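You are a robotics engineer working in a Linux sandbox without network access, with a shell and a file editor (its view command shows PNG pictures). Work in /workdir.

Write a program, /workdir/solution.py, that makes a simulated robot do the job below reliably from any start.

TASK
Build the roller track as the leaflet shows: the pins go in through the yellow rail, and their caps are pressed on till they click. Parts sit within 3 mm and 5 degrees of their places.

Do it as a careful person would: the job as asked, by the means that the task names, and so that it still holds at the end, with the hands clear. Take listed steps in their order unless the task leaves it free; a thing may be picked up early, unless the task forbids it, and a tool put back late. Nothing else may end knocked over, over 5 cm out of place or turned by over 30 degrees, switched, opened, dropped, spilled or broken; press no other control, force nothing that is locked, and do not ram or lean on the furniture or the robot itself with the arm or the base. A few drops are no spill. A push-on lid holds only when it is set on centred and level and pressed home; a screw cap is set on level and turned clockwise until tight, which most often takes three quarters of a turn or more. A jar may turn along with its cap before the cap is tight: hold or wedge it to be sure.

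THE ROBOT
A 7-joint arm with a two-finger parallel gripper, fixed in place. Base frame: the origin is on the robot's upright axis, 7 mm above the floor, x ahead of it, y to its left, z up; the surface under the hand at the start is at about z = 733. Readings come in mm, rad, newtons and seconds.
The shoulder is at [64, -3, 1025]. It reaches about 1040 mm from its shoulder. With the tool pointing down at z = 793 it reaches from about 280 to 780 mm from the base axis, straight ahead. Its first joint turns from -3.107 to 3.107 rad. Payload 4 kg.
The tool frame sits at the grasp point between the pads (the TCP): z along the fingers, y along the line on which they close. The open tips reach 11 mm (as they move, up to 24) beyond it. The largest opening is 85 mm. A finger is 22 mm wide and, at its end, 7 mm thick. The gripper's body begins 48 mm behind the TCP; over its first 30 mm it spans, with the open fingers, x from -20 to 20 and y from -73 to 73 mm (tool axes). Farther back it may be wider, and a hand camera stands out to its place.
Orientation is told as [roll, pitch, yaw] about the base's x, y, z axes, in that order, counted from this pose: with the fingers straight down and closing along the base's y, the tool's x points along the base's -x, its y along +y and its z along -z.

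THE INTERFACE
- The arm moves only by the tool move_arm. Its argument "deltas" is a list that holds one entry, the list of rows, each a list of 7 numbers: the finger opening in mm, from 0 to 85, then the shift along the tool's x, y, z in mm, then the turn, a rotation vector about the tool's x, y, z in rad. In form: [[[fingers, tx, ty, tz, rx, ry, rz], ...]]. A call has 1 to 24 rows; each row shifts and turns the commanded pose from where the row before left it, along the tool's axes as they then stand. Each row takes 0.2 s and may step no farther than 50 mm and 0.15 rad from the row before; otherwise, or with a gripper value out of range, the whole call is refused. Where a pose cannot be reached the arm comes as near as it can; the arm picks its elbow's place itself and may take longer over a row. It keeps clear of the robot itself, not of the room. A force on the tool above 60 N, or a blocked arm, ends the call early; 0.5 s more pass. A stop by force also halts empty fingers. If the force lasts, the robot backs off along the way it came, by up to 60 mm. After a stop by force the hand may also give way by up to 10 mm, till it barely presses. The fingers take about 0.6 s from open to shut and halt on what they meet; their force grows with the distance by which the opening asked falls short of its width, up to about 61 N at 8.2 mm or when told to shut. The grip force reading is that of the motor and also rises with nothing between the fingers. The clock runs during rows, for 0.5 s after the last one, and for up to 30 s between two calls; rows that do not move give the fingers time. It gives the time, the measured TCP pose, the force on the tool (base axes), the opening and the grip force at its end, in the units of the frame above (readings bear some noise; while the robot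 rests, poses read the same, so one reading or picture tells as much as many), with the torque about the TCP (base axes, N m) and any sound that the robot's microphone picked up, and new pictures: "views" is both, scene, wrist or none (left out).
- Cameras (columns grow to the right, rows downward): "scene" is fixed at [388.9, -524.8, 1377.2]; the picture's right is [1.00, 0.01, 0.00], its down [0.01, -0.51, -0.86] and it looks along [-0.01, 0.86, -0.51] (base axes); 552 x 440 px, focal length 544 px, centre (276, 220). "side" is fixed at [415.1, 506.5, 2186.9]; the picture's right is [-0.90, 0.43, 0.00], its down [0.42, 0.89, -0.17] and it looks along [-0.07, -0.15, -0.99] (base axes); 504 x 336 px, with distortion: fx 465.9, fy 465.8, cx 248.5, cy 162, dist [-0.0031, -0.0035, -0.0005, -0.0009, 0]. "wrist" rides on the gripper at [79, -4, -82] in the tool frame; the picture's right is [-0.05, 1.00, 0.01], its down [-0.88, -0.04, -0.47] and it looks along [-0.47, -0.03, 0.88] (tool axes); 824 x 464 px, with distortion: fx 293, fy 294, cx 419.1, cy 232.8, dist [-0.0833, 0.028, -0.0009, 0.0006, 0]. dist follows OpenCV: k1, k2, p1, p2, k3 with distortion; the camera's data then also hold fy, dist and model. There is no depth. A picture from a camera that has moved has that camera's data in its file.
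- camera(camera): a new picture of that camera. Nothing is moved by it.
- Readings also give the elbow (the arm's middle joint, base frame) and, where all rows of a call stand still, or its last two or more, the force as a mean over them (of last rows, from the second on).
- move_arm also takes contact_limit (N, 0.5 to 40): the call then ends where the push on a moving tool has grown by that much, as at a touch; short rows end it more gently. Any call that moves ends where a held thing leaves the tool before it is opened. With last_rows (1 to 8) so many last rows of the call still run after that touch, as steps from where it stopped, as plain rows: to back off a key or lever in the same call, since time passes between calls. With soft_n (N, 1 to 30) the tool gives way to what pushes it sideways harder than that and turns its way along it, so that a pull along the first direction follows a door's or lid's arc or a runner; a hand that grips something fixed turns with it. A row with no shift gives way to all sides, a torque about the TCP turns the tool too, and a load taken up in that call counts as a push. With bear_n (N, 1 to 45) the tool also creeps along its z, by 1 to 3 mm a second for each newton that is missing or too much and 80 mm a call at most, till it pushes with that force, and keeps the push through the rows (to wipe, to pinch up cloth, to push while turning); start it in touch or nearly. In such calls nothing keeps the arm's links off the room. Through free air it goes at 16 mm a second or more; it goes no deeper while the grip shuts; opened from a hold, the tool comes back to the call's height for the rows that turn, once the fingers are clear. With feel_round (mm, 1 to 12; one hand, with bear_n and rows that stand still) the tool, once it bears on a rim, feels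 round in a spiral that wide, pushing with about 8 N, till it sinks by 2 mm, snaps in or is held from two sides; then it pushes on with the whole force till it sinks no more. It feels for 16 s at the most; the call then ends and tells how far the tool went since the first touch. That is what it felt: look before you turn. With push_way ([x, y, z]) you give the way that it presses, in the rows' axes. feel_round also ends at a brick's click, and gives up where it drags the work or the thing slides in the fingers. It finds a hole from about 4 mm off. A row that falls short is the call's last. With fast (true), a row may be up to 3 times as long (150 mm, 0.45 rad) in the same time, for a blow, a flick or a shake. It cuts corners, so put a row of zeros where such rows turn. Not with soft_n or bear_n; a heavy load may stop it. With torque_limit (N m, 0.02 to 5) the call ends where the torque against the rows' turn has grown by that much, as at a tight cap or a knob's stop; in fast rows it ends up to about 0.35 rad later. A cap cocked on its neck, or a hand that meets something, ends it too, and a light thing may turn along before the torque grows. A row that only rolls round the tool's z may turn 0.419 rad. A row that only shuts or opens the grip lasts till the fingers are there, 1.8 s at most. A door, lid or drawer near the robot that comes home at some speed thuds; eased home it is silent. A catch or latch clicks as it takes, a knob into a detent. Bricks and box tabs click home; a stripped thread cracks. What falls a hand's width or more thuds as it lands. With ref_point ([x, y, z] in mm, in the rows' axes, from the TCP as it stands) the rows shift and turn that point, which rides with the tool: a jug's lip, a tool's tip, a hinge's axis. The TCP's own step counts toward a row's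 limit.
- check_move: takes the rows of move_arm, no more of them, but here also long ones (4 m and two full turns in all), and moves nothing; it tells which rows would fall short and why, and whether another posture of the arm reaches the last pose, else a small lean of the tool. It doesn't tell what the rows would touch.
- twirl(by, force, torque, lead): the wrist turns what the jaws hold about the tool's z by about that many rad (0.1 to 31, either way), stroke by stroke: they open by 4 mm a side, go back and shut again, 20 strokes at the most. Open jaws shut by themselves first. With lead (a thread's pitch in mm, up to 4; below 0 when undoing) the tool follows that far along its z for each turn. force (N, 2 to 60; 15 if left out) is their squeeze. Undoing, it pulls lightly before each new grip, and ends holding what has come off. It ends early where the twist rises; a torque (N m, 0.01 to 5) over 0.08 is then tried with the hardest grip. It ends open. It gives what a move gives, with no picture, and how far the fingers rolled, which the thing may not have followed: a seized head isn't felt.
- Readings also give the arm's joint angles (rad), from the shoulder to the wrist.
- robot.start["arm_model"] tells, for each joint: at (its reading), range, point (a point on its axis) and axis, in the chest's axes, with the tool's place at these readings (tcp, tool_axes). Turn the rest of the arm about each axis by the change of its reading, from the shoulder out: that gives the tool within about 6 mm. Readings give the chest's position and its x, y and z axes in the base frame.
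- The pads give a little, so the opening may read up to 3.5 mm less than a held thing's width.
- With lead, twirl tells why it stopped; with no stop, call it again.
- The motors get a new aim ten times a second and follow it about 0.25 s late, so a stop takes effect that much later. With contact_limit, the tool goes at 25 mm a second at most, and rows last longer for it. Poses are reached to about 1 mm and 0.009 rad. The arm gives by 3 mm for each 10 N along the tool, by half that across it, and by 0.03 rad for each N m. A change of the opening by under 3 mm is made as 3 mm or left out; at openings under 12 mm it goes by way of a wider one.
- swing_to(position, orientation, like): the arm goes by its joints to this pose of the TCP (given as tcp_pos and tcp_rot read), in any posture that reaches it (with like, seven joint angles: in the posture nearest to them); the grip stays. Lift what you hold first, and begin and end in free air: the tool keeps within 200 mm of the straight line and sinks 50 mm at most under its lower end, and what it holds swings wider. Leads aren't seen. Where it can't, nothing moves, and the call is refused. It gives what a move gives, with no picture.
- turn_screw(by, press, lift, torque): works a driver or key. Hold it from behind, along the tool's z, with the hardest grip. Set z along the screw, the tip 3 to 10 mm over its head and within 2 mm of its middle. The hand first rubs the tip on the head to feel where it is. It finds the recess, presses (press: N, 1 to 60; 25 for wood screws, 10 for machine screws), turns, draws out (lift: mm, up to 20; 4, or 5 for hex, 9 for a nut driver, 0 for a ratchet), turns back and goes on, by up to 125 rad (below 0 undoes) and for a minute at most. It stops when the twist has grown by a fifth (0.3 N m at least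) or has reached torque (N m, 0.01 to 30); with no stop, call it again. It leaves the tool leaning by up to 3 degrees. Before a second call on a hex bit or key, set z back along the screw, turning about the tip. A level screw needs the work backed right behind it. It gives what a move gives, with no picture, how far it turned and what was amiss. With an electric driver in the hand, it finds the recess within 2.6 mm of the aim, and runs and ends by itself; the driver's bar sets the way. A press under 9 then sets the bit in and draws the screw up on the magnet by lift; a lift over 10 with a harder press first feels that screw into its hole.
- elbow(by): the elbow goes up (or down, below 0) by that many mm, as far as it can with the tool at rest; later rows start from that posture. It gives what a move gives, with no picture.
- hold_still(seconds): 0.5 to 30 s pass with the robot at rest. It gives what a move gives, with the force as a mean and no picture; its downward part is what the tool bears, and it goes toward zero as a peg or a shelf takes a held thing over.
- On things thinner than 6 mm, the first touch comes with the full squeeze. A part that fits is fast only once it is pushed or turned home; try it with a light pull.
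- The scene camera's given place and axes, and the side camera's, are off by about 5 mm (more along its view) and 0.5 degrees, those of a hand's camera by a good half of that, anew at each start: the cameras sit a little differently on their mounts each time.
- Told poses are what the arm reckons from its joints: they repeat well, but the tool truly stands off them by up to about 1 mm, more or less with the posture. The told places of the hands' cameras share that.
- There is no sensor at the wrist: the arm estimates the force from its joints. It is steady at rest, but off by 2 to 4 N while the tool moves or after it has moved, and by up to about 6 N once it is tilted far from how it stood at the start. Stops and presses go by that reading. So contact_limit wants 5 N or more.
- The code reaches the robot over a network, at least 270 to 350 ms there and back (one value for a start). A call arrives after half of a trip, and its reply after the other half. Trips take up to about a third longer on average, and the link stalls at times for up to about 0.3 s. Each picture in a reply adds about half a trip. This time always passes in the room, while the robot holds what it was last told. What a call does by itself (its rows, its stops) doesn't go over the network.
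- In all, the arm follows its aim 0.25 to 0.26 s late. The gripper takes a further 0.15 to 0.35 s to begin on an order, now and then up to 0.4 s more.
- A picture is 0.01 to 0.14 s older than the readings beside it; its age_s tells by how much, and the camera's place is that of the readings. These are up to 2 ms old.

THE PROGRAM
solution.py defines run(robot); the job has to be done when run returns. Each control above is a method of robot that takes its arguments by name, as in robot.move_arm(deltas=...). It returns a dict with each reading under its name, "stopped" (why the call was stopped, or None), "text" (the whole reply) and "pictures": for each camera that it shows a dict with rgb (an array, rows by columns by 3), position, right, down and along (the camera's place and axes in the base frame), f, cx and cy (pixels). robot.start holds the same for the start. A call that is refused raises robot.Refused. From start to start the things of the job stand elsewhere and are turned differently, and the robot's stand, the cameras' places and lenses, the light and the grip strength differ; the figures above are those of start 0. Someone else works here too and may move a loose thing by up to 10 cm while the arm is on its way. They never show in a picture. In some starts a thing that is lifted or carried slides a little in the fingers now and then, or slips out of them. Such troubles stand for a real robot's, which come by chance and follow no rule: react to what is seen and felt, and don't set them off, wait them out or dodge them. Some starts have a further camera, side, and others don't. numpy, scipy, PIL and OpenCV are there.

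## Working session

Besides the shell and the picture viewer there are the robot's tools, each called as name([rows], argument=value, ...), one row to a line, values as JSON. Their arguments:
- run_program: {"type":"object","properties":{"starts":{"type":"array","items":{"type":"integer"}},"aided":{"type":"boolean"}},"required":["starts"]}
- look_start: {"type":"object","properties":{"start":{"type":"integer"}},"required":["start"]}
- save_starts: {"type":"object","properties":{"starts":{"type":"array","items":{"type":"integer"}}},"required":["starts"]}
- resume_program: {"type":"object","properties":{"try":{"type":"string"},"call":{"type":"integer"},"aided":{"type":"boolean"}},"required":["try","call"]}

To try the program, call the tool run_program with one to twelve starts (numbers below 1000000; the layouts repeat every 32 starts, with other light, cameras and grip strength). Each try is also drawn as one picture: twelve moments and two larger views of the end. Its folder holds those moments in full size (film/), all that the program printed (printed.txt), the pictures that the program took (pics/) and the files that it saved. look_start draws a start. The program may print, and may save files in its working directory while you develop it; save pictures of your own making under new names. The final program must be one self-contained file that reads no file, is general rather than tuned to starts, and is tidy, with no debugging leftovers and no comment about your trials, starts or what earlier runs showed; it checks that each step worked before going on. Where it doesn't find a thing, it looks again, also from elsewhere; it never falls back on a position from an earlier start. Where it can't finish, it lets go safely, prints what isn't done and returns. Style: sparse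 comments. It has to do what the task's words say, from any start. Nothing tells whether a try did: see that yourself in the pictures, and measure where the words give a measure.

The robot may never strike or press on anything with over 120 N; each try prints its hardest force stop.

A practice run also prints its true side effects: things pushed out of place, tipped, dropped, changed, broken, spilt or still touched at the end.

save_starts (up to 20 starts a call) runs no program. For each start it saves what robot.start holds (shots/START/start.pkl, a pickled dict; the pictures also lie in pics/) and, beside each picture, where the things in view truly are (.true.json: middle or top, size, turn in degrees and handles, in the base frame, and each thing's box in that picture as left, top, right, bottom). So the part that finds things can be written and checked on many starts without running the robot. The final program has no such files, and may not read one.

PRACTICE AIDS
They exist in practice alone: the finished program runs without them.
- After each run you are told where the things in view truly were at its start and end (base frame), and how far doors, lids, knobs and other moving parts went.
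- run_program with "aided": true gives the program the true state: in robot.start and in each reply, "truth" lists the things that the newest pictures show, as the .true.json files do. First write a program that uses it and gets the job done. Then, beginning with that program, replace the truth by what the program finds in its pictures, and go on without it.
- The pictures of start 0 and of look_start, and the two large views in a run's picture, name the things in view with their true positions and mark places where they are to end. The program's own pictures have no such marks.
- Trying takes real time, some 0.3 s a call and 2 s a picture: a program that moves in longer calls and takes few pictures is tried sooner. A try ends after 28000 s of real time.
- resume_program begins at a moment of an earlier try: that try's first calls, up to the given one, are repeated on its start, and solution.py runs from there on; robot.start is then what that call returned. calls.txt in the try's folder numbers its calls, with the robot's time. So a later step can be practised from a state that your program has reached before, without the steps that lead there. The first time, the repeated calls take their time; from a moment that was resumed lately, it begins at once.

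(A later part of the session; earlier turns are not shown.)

run_program(starts=[1054,1055,1056,1057,1058,1059,1060,1061,1062,1063,1064,1065])

```text
start 1054: the program ran to its end; ended at 823 s after 411 calls; force stops 0; side effects: none; picture: runs/055_start1054/film.png
truly, at the start (base frame, mm): roller middle [158.0, 537.0, 777.0], turned 69.0 degrees; axle pin middle [648.0, 266.0, 771.0], turned -75.0 degrees; roller middle [178.0, 592.0, 777.0], turned 69.0 degrees; axle pin middle [688.0, 307.0, 770.0], turned -91.0 degrees; roller middle [199.0, 648.0, 777.0], turned 68.0 degrees; axle pin middle [736.0, 321.0, 770.0], turned -58.0 degrees; roller middle [220.0, 703.0, 777.0], turned 69.0 degrees; axle pin middle [784.0, 334.0, 770.0], turned -58.0 degrees; axle cap middle [296.0, 508.0, 775.0], turned -108.0 degrees; axle cap middle [308.0, 552.0, 775.0], turned -108.0 degrees; axle cap middle [319.0, 596.0, 776.0], turned 20.0 degrees; axle cap middle [331.0, 640.0, 775.0], turned -108.0 degrees; pin board middle [710.0, 321.0, 755.0], turned -74.0 degrees; cap board middle [313.0, 574.0, 756.0], turned -15.0 degrees
truly, at the end (base frame, mm): roller middle [503.0, 512.0, 786.0], turned 51.0 degrees; axle pin middle [506.0, 510.0, 786.0], turned 51.0 degrees; roller middle [469.0, 471.0, 786.0], turned 51.0 degrees; axle pin middle [472.0, 469.0, 786.0], turned 51.0 degrees; roller middle [436.0, 430.0, 786.0], turned 51.0 degrees; axle pin middle [438.0, 428.0, 786.0], turned 51.0 degrees; roller middle [402.0, 389.0, 786.0], turned 51.0 degrees; axle pin middle [404.0, 387.0, 786.0], turned 51.0 degrees; axle cap middle [464.0, 545.0, 786.0], turned -130.0 degrees; axle cap middle [430.0, 503.0, 786.0], turned 63.0 degrees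; axle cap middle [396.0, 462.0, 786.0], turned -130.0 degrees; axle cap middle [362.0, 421.0, 786.0], turned 51.0 degrees; cap board middle [313.0, 575.0, 756.0], turned -15.0 degrees; roller board middle [188.0, 619.0, 757.0], turned -20.0 degrees; pin board middle [709.0, 321.0, 755.0], turned -74.0 degrees; leaflet middle [591.0, 760.0, 869.0], turned -21.0 degrees
The track is built: four rollers, four pins, and four caps that clicked.

start 1055: the program ran to its end; ended at 777 s after 405 calls; force stops 0; side effects: none; picture: runs/055_start1055/film.png
truly, at the start (base frame, mm): roller middle [674.0, 28.0, 767.0], turned -111.0 degrees; axle pin middle [301.0, 462.0, 760.0], turned -32.0 degrees; roller middle [695.0, 83.0, 767.0], turned 156.0 degrees; axle pin middle [318.0, 509.0, 760.0], turned -32.0 degrees; roller middle [717.0, 138.0, 767.0], turned 156.0 degrees; axle pin middle [335.0, 556.0, 760.0], turned -8.0 degrees; roller middle [738.0, 194.0, 767.0], turned 72.0 degrees; axle pin middle [352.0, 603.0, 760.0], turned -8.0 degrees; axle cap middle [338.0, 308.0, 767.0], turned 36.0 degrees; axle cap middle [376.0, 340.0, 767.0], turned 36.0 degrees; axle cap middle [414.0, 371.0, 767.0], turned 155.0 degrees; axle cap middle [452.0, 403.0, 767.0], turned 36.0 degrees; cap board middle [395.0, 355.0, 747.0], turned -50.0 degrees; roller board middle [706.0, 111.0, 746.0], turned -21.0 degrees
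truly, at the end (base frame, mm): roller middle [606.0, 382.0, 775.0], turned 48.0 degrees; axle pin middle [609.0, 380.0, 776.0], turned 48.0 degrees; roller middle [570.0, 342.0, 775.0], turned 48.0 degrees; axle pin middle [573.0, 340.0, 776.0], turned 48.0 degrees; roller middle [535.0, 302.0, 775.0], turned -132.0 degrees; axle pin middle [537.0, 300.0, 776.0], turned -132.0 degrees; roller middle [499.0, 262.0, 775.0], turned 48.0 degrees; axle pin middle [501.0, 260.0, 776.0], turned 48.0 degrees; axle cap middle [568.0, 416.0, 776.0], turned 50.0 degrees; axle cap middle [532.0, 376.0, 776.0], turned 48.0 degrees; axle cap middle [496.0, 336.0, 776.0], turned 48.0 degrees; axle cap middle [461.0, 296.0, 776.0], turned -133.0 degrees; cap board middle [394.0, 354.0, 747.0], turned -50.0 degrees; leaflet middle [729.0, 533.0, 856.0], turned -60.0 degrees; roller board middle [706.0, 111.0, 746.0], turned -21.0 degrees; pin board middle [320.0, 536.0, 744.0], turned -20.0 degrees
The track is built: four rollers, four pins, and four caps that clicked.

start 1056: the program ran to its end; ended at 768 s after 411 calls; force stops 0; side effects: none; picture: runs/055_start1056/film.png
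truly, at the start (base frame, mm): roller middle [90.0, 543.0, 767.0], turned 27.0 degrees; axle pin middle [600.0, 119.0, 760.0], turned -74.0 degrees; roller middle [142.0, 570.0, 767.0], turned 29.0 degrees; axle pin middle [635.0, 152.0, 760.0], turned -80.0 degrees; roller middle [193.0, 597.0, 767.0], turned -152.0 degrees; axle pin middle [671.0, 185.0, 760.0], turned -58.0 degrees; roller middle [244.0, 624.0, 767.0], turned 27.0 degrees; axle pin middle [706.0, 218.0, 760.0], turned -67.0 degrees; axle cap middle [202.0, 342.0, 766.0], turned -172.0 degrees; axle cap middle [216.0, 388.0, 766.0], turned -64.0 degrees; axle cap middle [229.0, 434.0, 766.0], turned -109.0 degrees; axle cap middle [242.0, 480.0, 766.0], turned -108.0 degrees; roller board middle [167.0, 584.0, 746.0], turned -62.0 degrees; cap board middle [222.0, 411.0, 747.0], turned -16.0 degrees
truly, at the end (base frame, mm): roller middle [428.0, 370.0, 775.0], turned 46.0 degrees; axle pin middle [430.0, 368.0, 776.0], turned 46.0 degrees; roller middle [391.0, 333.0, 775.0], turned 46.0 degrees; axle pin middle [394.0, 331.0, 776.0], turned 46.0 degrees; roller middle [355.0, 295.0, 775.0], turned 46.0 degrees; axle pin middle [357.0, 293.0, 776.0], turned 46.0 degrees; roller middle [319.0, 258.0, 775.0], turned 46.0 degrees; axle pin middle [321.0, 255.0, 776.0], turned 46.0 degrees; axle cap middle [392.0, 405.0, 776.0], turned -134.0 degrees; axle cap middle [355.0, 368.0, 776.0], turned 46.0 degrees; axle cap middle [319.0, 330.0, 776.0], turned -137.0 degrees; axle cap middle [283.0, 292.0, 776.0], turned 47.0 degrees; cap board middle [222.0, 410.0, 747.0], turned -16.0 degrees; leaflet middle [547.0, 533.0, 856.0], turned -44.0 degrees; roller board middle [166.0, 583.0, 746.0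], turned -62.0 degrees; pin board middle [648.0, 174.0, 745.0], turned -47.0 degrees
The track is built: four rollers, four pins, and four caps that clicked.

start 1057: the program ran to its end; ended at 783 s after 415 calls; force stops 0; side effects: none; picture: runs/055_start1057/film.png
truly, at the start (base frame, mm): roller middle [684.0, -14.0, 782.0], turned 58.0 degrees; axle pin middle [290.0, 399.0, 775.0], turned -65.0 degrees; roller middle [716.0, 36.0, 782.0], turned 147.0 degrees; axle pin middle [331.0, 428.0, 775.0], turned -46.0 degrees; roller middle [749.0, 86.0, 782.0], turned 147.0 degrees; axle pin middle [373.0, 457.0, 775.0], turned -65.0 degrees; roller middle [782.0, 136.0, 782.0], turned -124.0 degrees; axle pin middle [414.0, 485.0, 775.0], turned -46.0 degrees; axle cap middle [418.0, 283.0, 781.0], turned -84.0 degrees; axle cap middle [448.0, 317.0, 781.0], turned -134.0 degrees; axle cap middle [479.0, 351.0, 781.0], turned -138.0 degrees; axle cap middle [509.0, 385.0, 781.0], turned 158.0 degrees; pin board middle [347.0, 449.0, 759.0], turned -55.0 degrees
truly, at the end (base frame, mm): roller middle [670.0, 274.0, 791.0], turned 41.0 degrees; axle pin middle [672.0, 272.0, 791.0], turned -139.0 degrees; roller middle [629.0, 238.0, 791.0], turned -139.0 degrees; axle pin middle [631.0, 236.0, 791.0], turned -139.0 degrees; roller middle [588.0, 203.0, 791.0], turned 41.0 degrees; axle pin middle [590.0, 200.0, 791.0], turned 41.0 degrees; roller middle [547.0, 167.0, 791.0], turned 41.0 degrees; axle pin middle [549.0, 165.0, 791.0], turned 41.0 degrees; axle cap middle [636.0, 313.0, 791.0], turned 43.0 degrees; axle cap middle [595.0, 278.0, 791.0], turned 42.0 degrees; axle cap middle [554.0, 242.0, 791.0], turned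 41.0 degrees; axle cap middle [513.0, 206.0, 791.0], turned 44.0 degrees; cap board middle [463.0, 333.0, 761.0], turned -42.0 degrees; roller board middle [733.0, 61.0, 761.0], turned -33.0 degrees; leaflet middle [815.0, 434.0, 874.0], turned -40.0 degrees; pin board middle [347.0, 449.0, 759.0], turned -55.0 degrees
The track is built: four rollers, four pins, and four caps that clicked.

start 1058: the program ran to its end; ended at 827 s after 410 calls; force stops 1, the hardest at 60 N; side effects: none; picture: runs/055_start1058/film.png
truly, at the start (base frame, mm): roller middle [411.0, -454.0, 779.0], turned 103.0 degrees; axle pin middle [691.0, 114.0, 772.0], turned -95.0 degrees; roller middle [424.0, -512.0, 779.0], turned 103.0 degrees; axle pin middle [733.0, 89.0, 772.0], turned -89.0 degrees; roller middle [437.0, -569.0, 779.0], turned 103.0 degrees; axle pin middle [775.0, 64.0, 772.0], turned -109.0 degrees; roller middle [450.0, -626.0, 779.0], turned -77.0 degrees; axle pin middle [818.0, 39.0, 772.0], turned -101.0 degrees; axle cap middle [683.0, -139.0, 780.0], turned -45.0 degrees; axle cap middle [717.0, -176.0, 780.0], turned -45.0 degrees; axle cap middle [751.0, -213.0, 780.0], turned 71.0 degrees; axle cap middle [785.0, -250.0, 780.0], turned -49.0 degrees; pin board middle [758.0, 84.0, 757.0], turned -121.0 degrees
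truly, at the end (base frame, mm): roller middle [629.0, -275.0, 788.0], turned -44.0 degrees; axle pin middle [627.0, -277.0, 788.0], turned -44.0 degrees; roller middle [591.0, -238.0, 788.0], turned -44.0 degrees; axle pin middle [589.0, -240.0, 788.0], turned -44.0 degrees; roller middle [553.0, -201.0, 788.0], turned 136.0 degrees; axle pin middle [550.0, -203.0, 788.0], turned 136.0 degrees; roller middle [514.0, -165.0, 788.0], turned -44.0 degrees; axle pin middle [512.0, -167.0, 788.0], turned -44.0 degrees; axle cap middle [664.0, -238.0, 788.0], turned 135.0 degrees; axle cap middle [626.0, -201.0, 788.0], turned 136.0 degrees; axle cap middle [588.0, -165.0, 788.0], turned -43.0 degrees; axle cap middle [549.0, -128.0, 788.0], turned -44.0 degrees; cap board middle [735.0, -192.0, 760.0], turned -139.0 degrees; pin board middle [758.0, 83.0, 757.0], turned -120.0 degrees; leaflet middle [902.0, -370.0, 877.0], turned -130.0 degrees; roller board middle [431.0, -541.0, 759.0], turned -167.0 degrees
The track is built: four rollers, four pins, and four caps that clicked.

start 1059: the program ran to its end; ended at 976 s after 488 calls; force stops 0; side effects: none; picture: runs/055_start1059/film.png
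truly, at the start (base frame, mm): roller middle [245.0, 381.0, 774.0], turned -152.0 degrees; axle pin middle [631.0, -55.0, 767.0], turned -1.0 degrees; roller middle [298.0, 409.0, 774.0], turned 28.0 degrees; axle pin middle [678.0, -35.0, 767.0], turned -2.0 degrees; roller middle [352.0, 437.0, 774.0], turned -153.0 degrees; axle pin middle [724.0, -14.0, 767.0], turned -131.0 degrees; roller middle [405.0, 464.0, 774.0], turned -152.0 degrees; axle pin middle [770.0, 6.0, 767.0], turned -131.0 degrees; axle cap middle [469.0, 247.0, 773.0], turned 37.0 degrees; axle cap middle [507.0, 273.0, 773.0], turned 37.0 degrees; axle cap middle [545.0, 299.0, 773.0], turned 32.0 degrees; axle cap middle [583.0, 325.0, 773.0], turned 36.0 degrees; cap board middle [526.0, 286.0, 753.0], turned -56.0 degrees; roller board middle [325.0, 423.0, 753.0], turned -63.0 degrees
truly, at the end (base frame, mm): roller middle [661.0, 243.0, 782.0], turned -141.0 degrees; axle pin middle [663.0, 240.0, 783.0], turned -141.0 degrees; roller middle [619.0, 209.0, 782.0], turned 39.0 degrees; axle pin middle [621.0, 206.0, 783.0], turned 39.0 degrees; roller middle [577.0, 174.0, 782.0], turned 39.0 degrees; axle pin middle [579.0, 171.0, 783.0], turned 39.0 degrees; roller middle [535.0, 139.0, 782.0], turned 39.0 degrees; axle pin middle [537.0, 137.0, 783.0], turned 39.0 degrees; axle cap middle [628.0, 283.0, 783.0], turned -141.0 degrees; axle cap middle [586.0, 249.0, 783.0], turned -141.0 degrees; axle cap middle [544.0, 214.0, 783.0], turned 39.0 degrees; axle cap middle [502.0, 180.0, 783.0], turned -141.0 degrees; cap board middle [526.0, 286.0, 753.0], turned -56.0 degrees; pin board middle [698.0, -18.0, 751.0], turned -66.0 degrees; leaflet middle [889.0, 328.0, 864.0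], turned -29.0 degrees; roller board middle [326.0, 424.0, 753.0], turned -63.0 degrees
Setback: the pin does not go in
Setback: the pin hung loose in the fingers and was set down
The track is built: four rollers, four pins, and four caps that clicked.

start 1060: the program ran to its end; ended at 798 s after 405 calls; force stops 0; side effects: none; picture: runs/055_start1060/film.png
truly, at the start (base frame, mm): roller middle [210.0, 417.0, 781.0], turned 50.0 degrees; axle pin middle [628.0, 161.0, 774.0], turned -62.0 degrees; roller middle [251.0, 460.0, 781.0], turned 50.0 degrees; axle pin middle [671.0, 184.0, 774.0], turned -62.0 degrees; roller middle [292.0, 502.0, 781.0], turned 50.0 degrees; axle pin middle [715.0, 207.0, 774.0], turned -62.0 degrees; roller middle [332.0, 545.0, 781.0], turned 50.0 degrees; axle pin middle [759.0, 230.0, 774.0], turned -62.0 degrees; axle cap middle [350.0, 336.0, 781.0], turned -113.0 degrees; axle cap middle [369.0, 377.0, 781.0], turned -113.0 degrees; axle cap middle [387.0, 419.0, 781.0], turned -113.0 degrees; axle cap middle [406.0, 460.0, 781.0], turned -113.0 degrees; cap board middle [378.0, 398.0, 761.0], turned -24.0 degrees; roller board middle [271.0, 481.0, 761.0], turned -44.0 degrees; pin board middle [690.0, 202.0, 759.0], turned -62.0 degrees; leaflet middle [704.0, 564.0, 873.0], turned -42.0 degrees
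truly, at the end (base frame, mm): roller middle [550.0, 352.0, 790.0], turned 47.0 degrees; axle pin middle [553.0, 350.0, 790.0], turned 47.0 degrees; roller middle [514.0, 313.0, 790.0], turned 47.0 degrees; axle pin middle [516.0, 311.0, 790.0], turned 47.0 degrees; roller middle [477.0, 274.0, 790.0], turned -133.0 degrees; axle pin middle [480.0, 272.0, 790.0], turned 47.0 degrees; roller middle [441.0, 235.0, 790.0], turned -133.0 degrees; axle pin middle [443.0, 233.0, 790.0], turned 47.0 degrees; axle cap middle [513.0, 387.0, 790.0], turned -133.0 degrees; axle cap middle [477.0, 348.0, 790.0], turned 47.0 degrees; axle cap middle [440.0, 309.0, 790.0], turned 47.0 degrees; axle cap middle [403.0, 270.0, 790.0], turned -134.0 degrees; cap board middle [378.0, 398.0, 761.0], turned -24.0 degrees; pin board middle [689.0, 202.0, 759.0], turned -62.0 degrees; roller board middle [271.0, 481.0, 761.0], turned -44.0 degrees; leaflet middle [704.0, 564.0, 873.0], turned -42.0 degrees
The track is built: four rollers, four pins, and four caps that clicked.

start 1061: the program ran to its end; ended at 800 s after 398 calls; force stops 0; side effects: none; picture: runs/055_start1061/film.png
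truly, at the start (base frame, mm): roller middle [716.0, -77.0, 768.0], turned 71.0 degrees; axle pin middle [255.0, 429.0, 761.0], turned -38.0 degrees; roller middle [736.0, -19.0, 768.0], turned -109.0 degrees; axle pin middle [297.0, 462.0, 761.0], turned -126.0 degrees; roller middle [756.0, 39.0, 768.0], turned 71.0 degrees; axle pin middle [318.0, 510.0, 761.0], turned -38.0 degrees; roller middle [776.0, 97.0, 768.0], turned -109.0 degrees; axle pin middle [350.0, 551.0, 761.0], turned -38.0 degrees; axle cap middle [342.0, 334.0, 768.0], turned 60.0 degrees; axle cap middle [368.0, 377.0, 768.0], turned 60.0 degrees; axle cap middle [394.0, 419.0, 768.0], turned 61.0 degrees; axle cap middle [420.0, 462.0, 768.0], turned 61.0 degrees; roller board middle [746.0, 10.0, 746.0], turned -19.0 degrees
truly, at the end (base frame, mm): roller middle [601.0, 291.0, 777.0], turned 43.0 degrees; axle pin middle [603.0, 288.0, 777.0], turned -137.0 degrees; roller middle [561.0, 253.0, 777.0], turned 43.0 degrees; axle pin middle [563.0, 251.0, 777.0], turned 43.0 degrees; roller middle [520.0, 215.0, 777.0], turned -137.0 degrees; axle pin middle [523.0, 212.0, 777.0], turned -137.0 degrees; roller middle [481.0, 177.0, 777.0], turned 43.0 degrees; axle pin middle [483.0, 174.0, 777.0], turned 43.0 degrees; axle cap middle [565.0, 329.0, 777.0], turned -137.0 degrees; axle cap middle [524.0, 292.0, 777.0], turned -138.0 degrees; axle cap middle [484.0, 253.0, 777.0], turned -137.0 degrees; axle cap middle [444.0, 215.0, 777.0], turned 43.0 degrees; cap board middle [380.0, 397.0, 747.0], turned -31.0 degrees; leaflet middle [720.0, 437.0, 856.0], turned -49.0 degrees; roller board middle [746.0, 9.0, 746.0], turned -19.0 degrees; pin board middle [296.0, 495.0, 744.0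], turned -38.0 degrees
The track is built: four rollers, four pins, and four caps that clicked.

start 1062: the program ran to its end; ended at 800 s after 395 calls; force stops 0; side effects: none; picture: runs/055_start1062/film.png
truly, at the start (base frame, mm): roller middle [188.0, 351.0, 770.0], turned 94.0 degrees; axle pin middle [615.0, -162.0, 763.0], turned -75.0 degrees; roller middle [242.0, 376.0, 770.0], turned 26.0 degrees; axle pin middle [660.0, -141.0, 763.0], turned -56.0 degrees; roller middle [296.0, 401.0, 770.0], turned -161.0 degrees; axle pin middle [705.0, -121.0, 763.0], turned -75.0 degrees; roller middle [349.0, 427.0, 770.0], turned -155.0 degrees; axle pin middle [751.0, -100.0, 763.0], turned -56.0 degrees; axle cap middle [346.0, 228.0, 767.0], turned -129.0 degrees; axle cap middle [376.0, 267.0, 767.0], turned -127.0 degrees; axle cap middle [406.0, 306.0, 767.0], turned -129.0 degrees; axle cap middle [436.0, 344.0, 767.0], turned -129.0 degrees; cap board middle [391.0, 286.0, 749.0], turned -38.0 degrees; leaflet middle [736.0, 358.0, 877.0], turned -47.0 degrees; roller board middle [269.0, 389.0, 749.0], turned -65.0 degrees
truly, at the end (base frame, mm): roller middle [598.0, 206.0, 778.0], turned 39.0 degrees; axle pin middle [600.0, 203.0, 779.0], turned 39.0 degrees; roller middle [556.0, 172.0, 779.0], turned 39.0 degrees; axle pin middle [558.0, 170.0, 779.0], turned 39.0 degrees; roller middle [514.0, 138.0, 779.0], turned -141.0 degrees; axle pin middle [516.0, 135.0, 779.0], turned 39.0 degrees; roller middle [473.0, 104.0, 778.0], turned 39.0 degrees; axle pin middle [475.0, 101.0, 779.0], turned 39.0 degrees; axle cap middle [565.0, 245.0, 779.0], turned 39.0 degrees; axle cap middle [524.0, 212.0, 779.0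], turned 40.0 degrees; axle cap middle [482.0, 178.0, 779.0], turned -141.0 degrees; axle cap middle [440.0, 144.0, 779.0], turned 39.0 degrees; cap board middle [390.0, 286.0, 749.0], turned -38.0 degrees; leaflet middle [736.0, 358.0, 877.0], turned -47.0 degrees; roller board middle [268.0, 388.0, 749.0], turned -65.0 degrees; pin board middle [679.0, -124.0, 747.0], turned -66.0 degrees
The track is built: four rollers, four pins, and four caps that clicked.

start 1063: the program ran to its end; ended at 778 s after 406 calls; force stops 0; side effects: none; picture: runs/055_start1063/film.png
truly, at the start (base frame, mm): roller middle [254.0, 576.0, 779.0], turned 36.0 degrees; axle pin middle [620.0, 99.0, 772.0], turned -126.0 degrees; roller middle [300.0, 611.0, 779.0], turned 27.0 degrees; axle pin middle [657.0, 131.0, 772.0], turned -126.0 degrees; roller middle [347.0, 647.0, 779.0], turned 36.0 degrees; axle pin middle [693.0, 163.0, 772.0], turned -126.0 degrees; roller middle [393.0, 682.0, 779.0], turned 36.0 degrees; axle pin middle [730.0, 196.0, 772.0], turned -126.0 degrees; axle cap middle [356.0, 392.0, 779.0], turned 14.0 degrees; axle cap middle [399.0, 416.0, 779.0], turned 82.0 degrees; axle cap middle [443.0, 440.0, 779.0], turned 82.0 degrees; axle cap middle [487.0, 464.0, 779.0], turned 82.0 degrees
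truly, at the end (base frame, mm): roller middle [598.0, 410.0, 787.0], turned 52.0 degrees; axle pin middle [601.0, 408.0, 788.0], turned -128.0 degrees; roller middle [565.0, 369.0, 787.0], turned 52.0 degrees; axle pin middle [568.0, 367.0, 788.0], turned 52.0 degrees; roller middle [533.0, 328.0, 787.0], turned 52.0 degrees; axle pin middle [535.0, 326.0, 788.0], turned 52.0 degrees; roller middle [500.0, 286.0, 787.0], turned 51.0 degrees; axle pin middle [502.0, 284.0, 788.0], turned 51.0 degrees; axle cap middle [559.0, 442.0, 788.0], turned -129.0 degrees; axle cap middle [526.0, 400.0, 788.0], turned -129.0 degrees; axle cap middle [493.0, 359.0, 788.0], turned 52.0 degrees; axle cap middle [461.0, 318.0, 788.0], turned 52.0 degrees; cap board middle [422.0, 428.0, 759.0], turned -61.0 degrees; pin board middle [670.0, 153.0, 756.0], turned -49.0 degrees; leaflet middle [839.0, 495.0, 871.0], turned -33.0 degrees; roller board middle [324.0, 629.0, 758.0], turned -53.0 degrees
The track is built: four rollers, four pins, and four caps that clicked.

start 1064: the program ran to its end; ended at 802 s after 403 calls; force stops 0; side effects: none; picture: runs/055_start1064/film.png
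truly, at the start (base frame, mm): roller middle [288.0, 451.0, 767.0], turned 62.0 degrees; axle pin middle [763.0, 25.0, 760.0], turned -76.0 degrees; roller middle [318.0, 506.0, 767.0], turned -118.0 degrees; axle pin middle [774.0, 76.0, 760.0], turned -12.0 degrees; roller middle [347.0, 560.0, 767.0], turned 67.0 degrees; axle pin middle [785.0, 127.0, 760.0], turned -12.0 degrees; roller middle [377.0, 615.0, 767.0], turned -118.0 degrees; axle pin middle [796.0, 178.0, 760.0], turned -14.0 degrees; axle cap middle [404.0, 334.0, 764.0], turned -56.0 degrees; axle cap middle [425.0, 381.0, 764.0], turned -22.0 degrees; axle cap middle [445.0, 428.0, 764.0], turned -115.0 degrees; axle cap middle [466.0, 476.0, 764.0], turned -115.0 degrees; cap board middle [435.0, 405.0, 745.0], turned -23.0 degrees
truly, at the end (base frame, mm): roller middle [637.0, 366.0, 776.0], turned 48.0 degrees; axle pin middle [640.0, 364.0, 777.0], turned 48.0 degrees; roller middle [600.0, 324.0, 776.0], turned 48.0 degrees; axle pin middle [602.0, 322.0, 777.0], turned 48.0 degrees; roller middle [562.0, 283.0, 776.0], turned 48.0 degrees; axle pin middle [564.0, 281.0, 777.0], turned 48.0 degrees; roller middle [525.0, 241.0, 776.0], turned 48.0 degrees; axle pin middle [527.0, 239.0, 777.0], turned 48.0 degrees; axle cap middle [598.0, 402.0, 777.0], turned 50.0 degrees; axle cap middle [560.0, 360.0, 777.0], turned -132.0 degrees; axle cap middle [523.0, 319.0, 777.0], turned 52.0 degrees; axle cap middle [485.0, 278.0, 777.0], turned 48.0 degrees; cap board middle [434.0, 404.0, 745.0], turned -23.0 degrees; pin board middle [772.0, 103.0, 744.0], turned -12.0 degrees; leaflet middle [788.0, 531.0, 855.0], turned -29.0 degrees; roller board middle [332.0, 532.0, 746.0], turned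 -28.0 degrees
The track is built: four rollers, four pins, and four caps that clicked.

start 1065: the program ran to its end; ended at 782 s after 401 calls; force stops 0; side effects: none; picture: runs/055_start1065/film.png
truly, at the start (base frame, mm): roller middle [729.0, 63.0, 775.0], turned -146.0 degrees; axle pin middle [389.0, 453.0, 768.0], turned -54.0 degrees; roller middle [778.0, 97.0, 775.0], turned 40.0 degrees; axle pin middle [432.0, 478.0, 768.0], turned -64.0 degrees; roller middle [827.0, 130.0, 775.0], turned -146.0 degrees; axle pin middle [474.0, 504.0, 768.0], turned -54.0 degrees; roller middle [877.0, 163.0, 775.0], turned 36.0 degrees; axle pin middle [517.0, 529.0, 768.0], turned -64.0 degrees; axle cap middle [489.0, 320.0, 772.0], turned -26.0 degrees; axle cap middle [529.0, 353.0, 772.0], turned -16.0 degrees; axle cap middle [569.0, 386.0, 772.0], turned -86.0 degrees; axle cap middle [609.0, 419.0, 772.0], turned -76.0 degrees; roller board middle [803.0, 113.0, 754.0], turned -56.0 degrees; cap board middle [549.0, 370.0, 753.0], turned -51.0 degrees
truly, at the end (base frame, mm): roller middle [676.0, 281.0, 783.0], turned 40.0 degrees; axle pin middle [679.0, 278.0, 784.0], turned 40.0 degrees; roller middle [635.0, 246.0, 783.0], turned 40.0 degrees; axle pin middle [638.0, 243.0, 784.0], turned -139.0 degrees; roller middle [595.0, 211.0, 783.0], turned 40.0 degrees; axle pin middle [597.0, 208.0, 784.0], turned 40.0 degrees; roller middle [554.0, 176.0, 783.0], turned 40.0 degrees; axle pin middle [556.0, 173.0, 784.0], turned 40.0 degrees; axle cap middle [643.0, 320.0, 784.0], turned 41.0 degrees; axle cap middle [602.0, 285.0, 784.0], turned -140.0 degrees; axle cap middle [562.0, 250.0, 784.0], turned 41.0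 degrees; axle cap middle [521.0, 215.0, 784.0], turned 40.0 degrees; cap board middle [550.0, 370.0, 753.0], turned -51.0 degrees; roller board middle [803.0, 114.0, 754.0], turned -56.0 degrees; pin board middle [448.0, 498.0, 752.0], turned -59.0 degrees; leaflet middle [916.0, 437.0, 876.0], turned -51.0 degrees
The track is built: four rollers, four pins, and four caps that clicked.
```

View /workdir/runs/055_start1058/film.png

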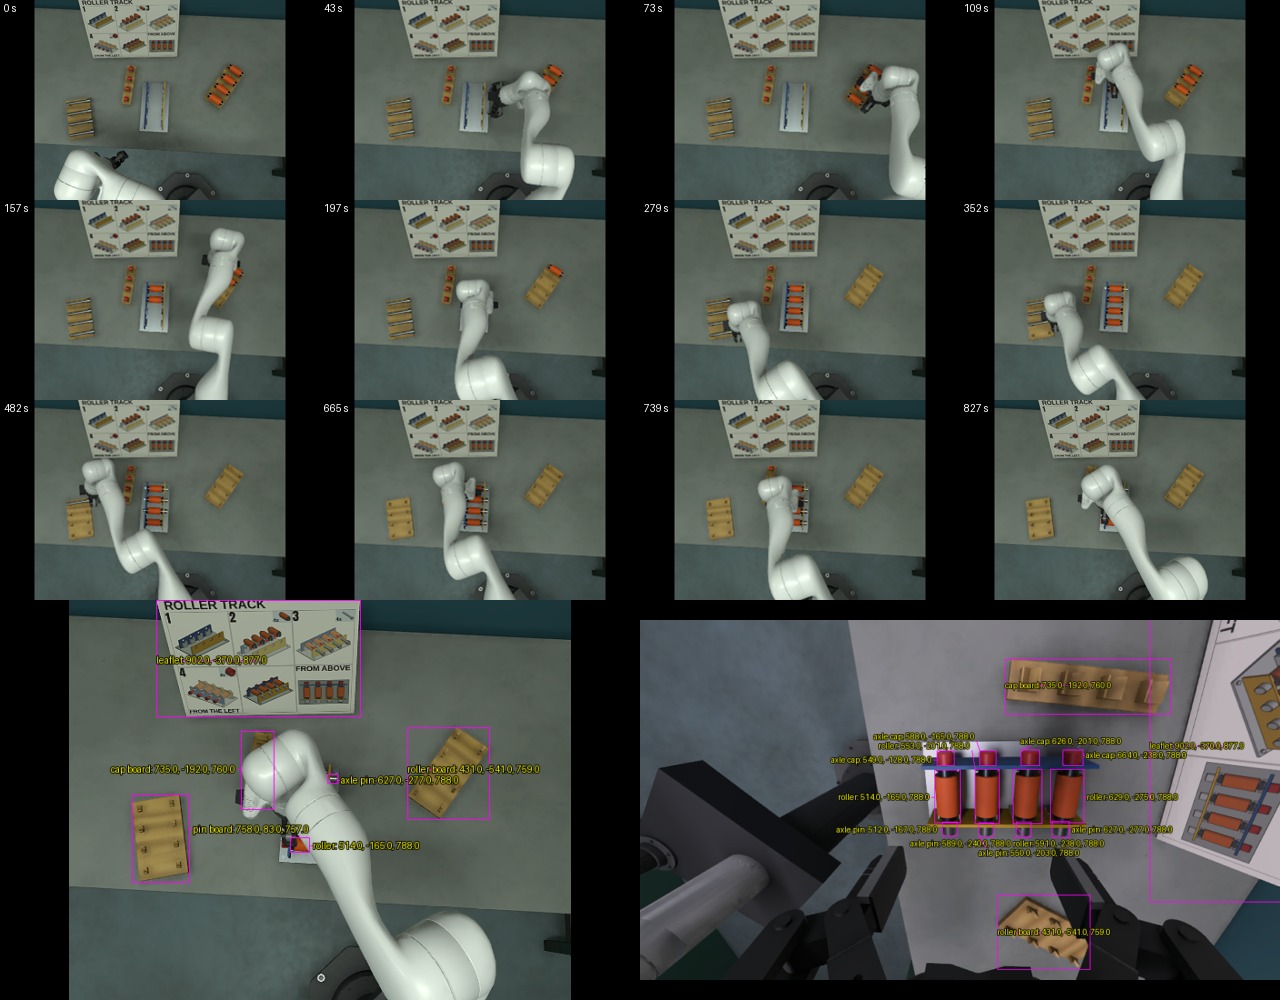

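View /workdir/runs/055_start1059/film.png

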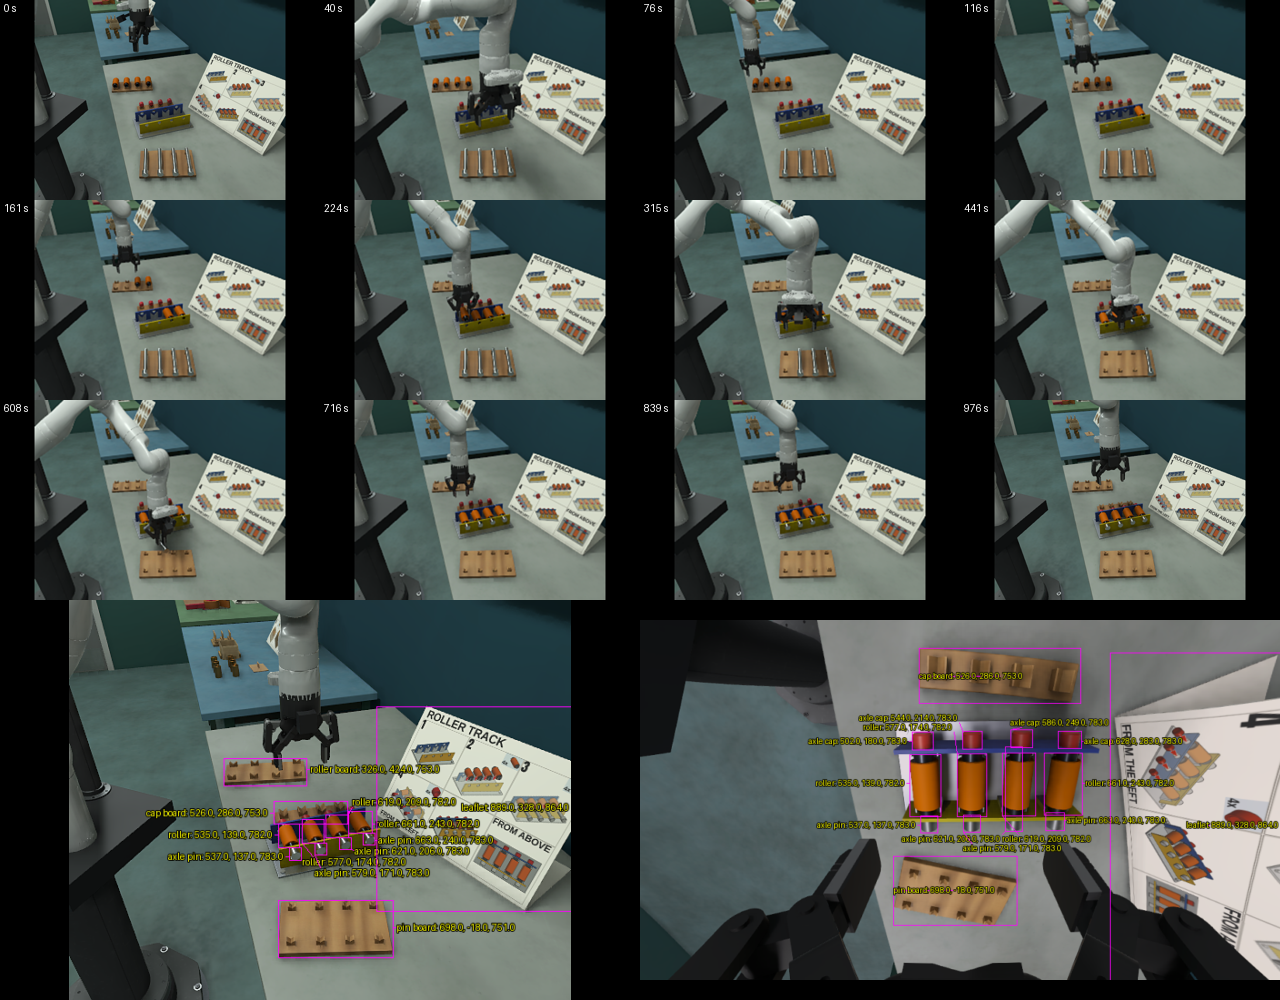

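```bash
cd /workdir && ls runs/055_start1058 runs/055_start1054 runs/055_start1054/film; grep -v "move_arm$\|swing_to$\|camera$\|check_move$" runs/055_start1058/calls.txt | cut -c1-160 | head -70; ls runs/055_start1054/pics | tail -8
```

```text
runs/055_start1054:
calls.txt
film
film.png
pics
printed.txt
solution.py

runs/055_start1054/film:
00_0s.png
01_41s.png
02_66s.png
03_102s.png
04_146s.png
05_182s.png
06_269s.png
07_336s.png
08_469s.png
09_642s.png
10_715s.png
11_823s.png

runs/055_start1058:
calls.txt
film
film.png
pics
printed.txt
solution.py
13 29.8 s elbow
456_wrist.json
456_wrist.png
459_wrist.json
459_wrist.png
461_wrist.json
461_wrist.png
463_wrist.json
463_wrist.png
```

```bash
cd /workdir && python3 -c "
from PIL import Image
im=Image.open('runs/055_start1054/pics/463_wrist.png');print(im.size)
im.crop((340,110,640,310)).resize((1200,800),Image.LANCZOS).save('/tmp/end1054.png')"; cmp solution.py final_v3.py && cmp solution.py runs/055_start1065/solution.py && echo same
```

```text
(824, 464)
same
```

View /tmp/end1054.png

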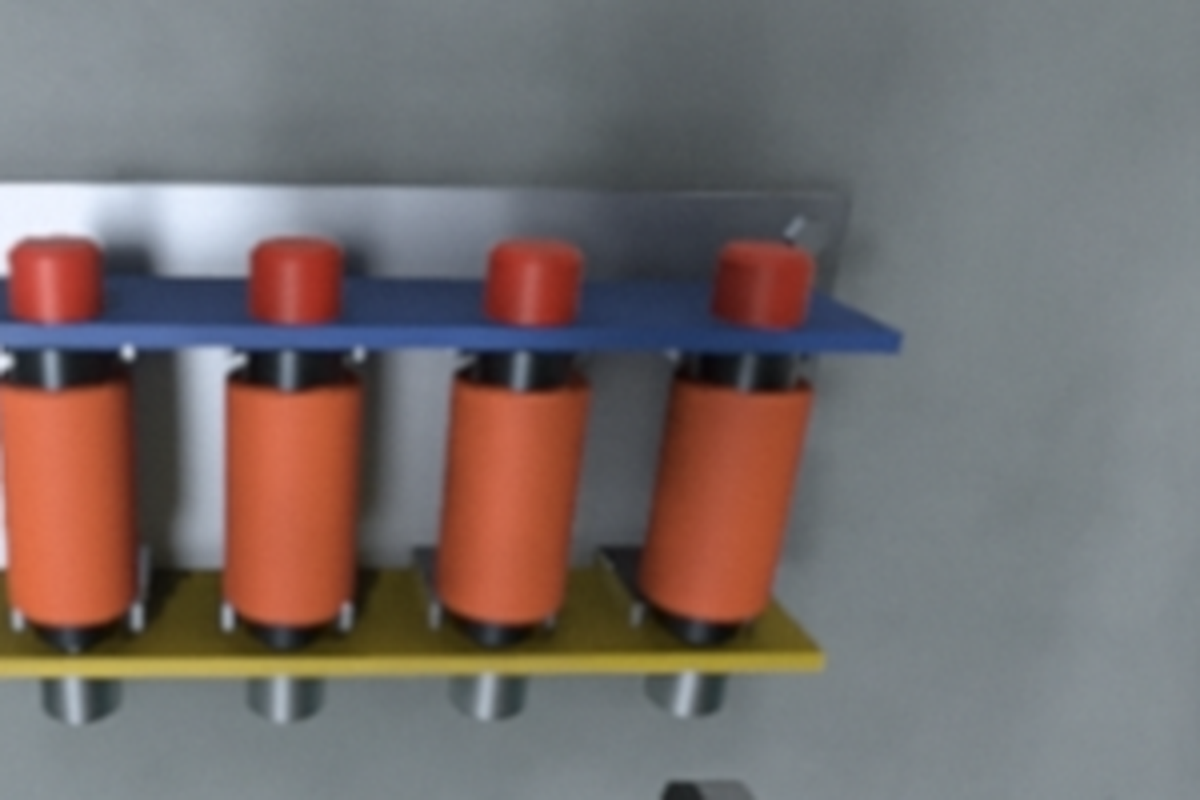

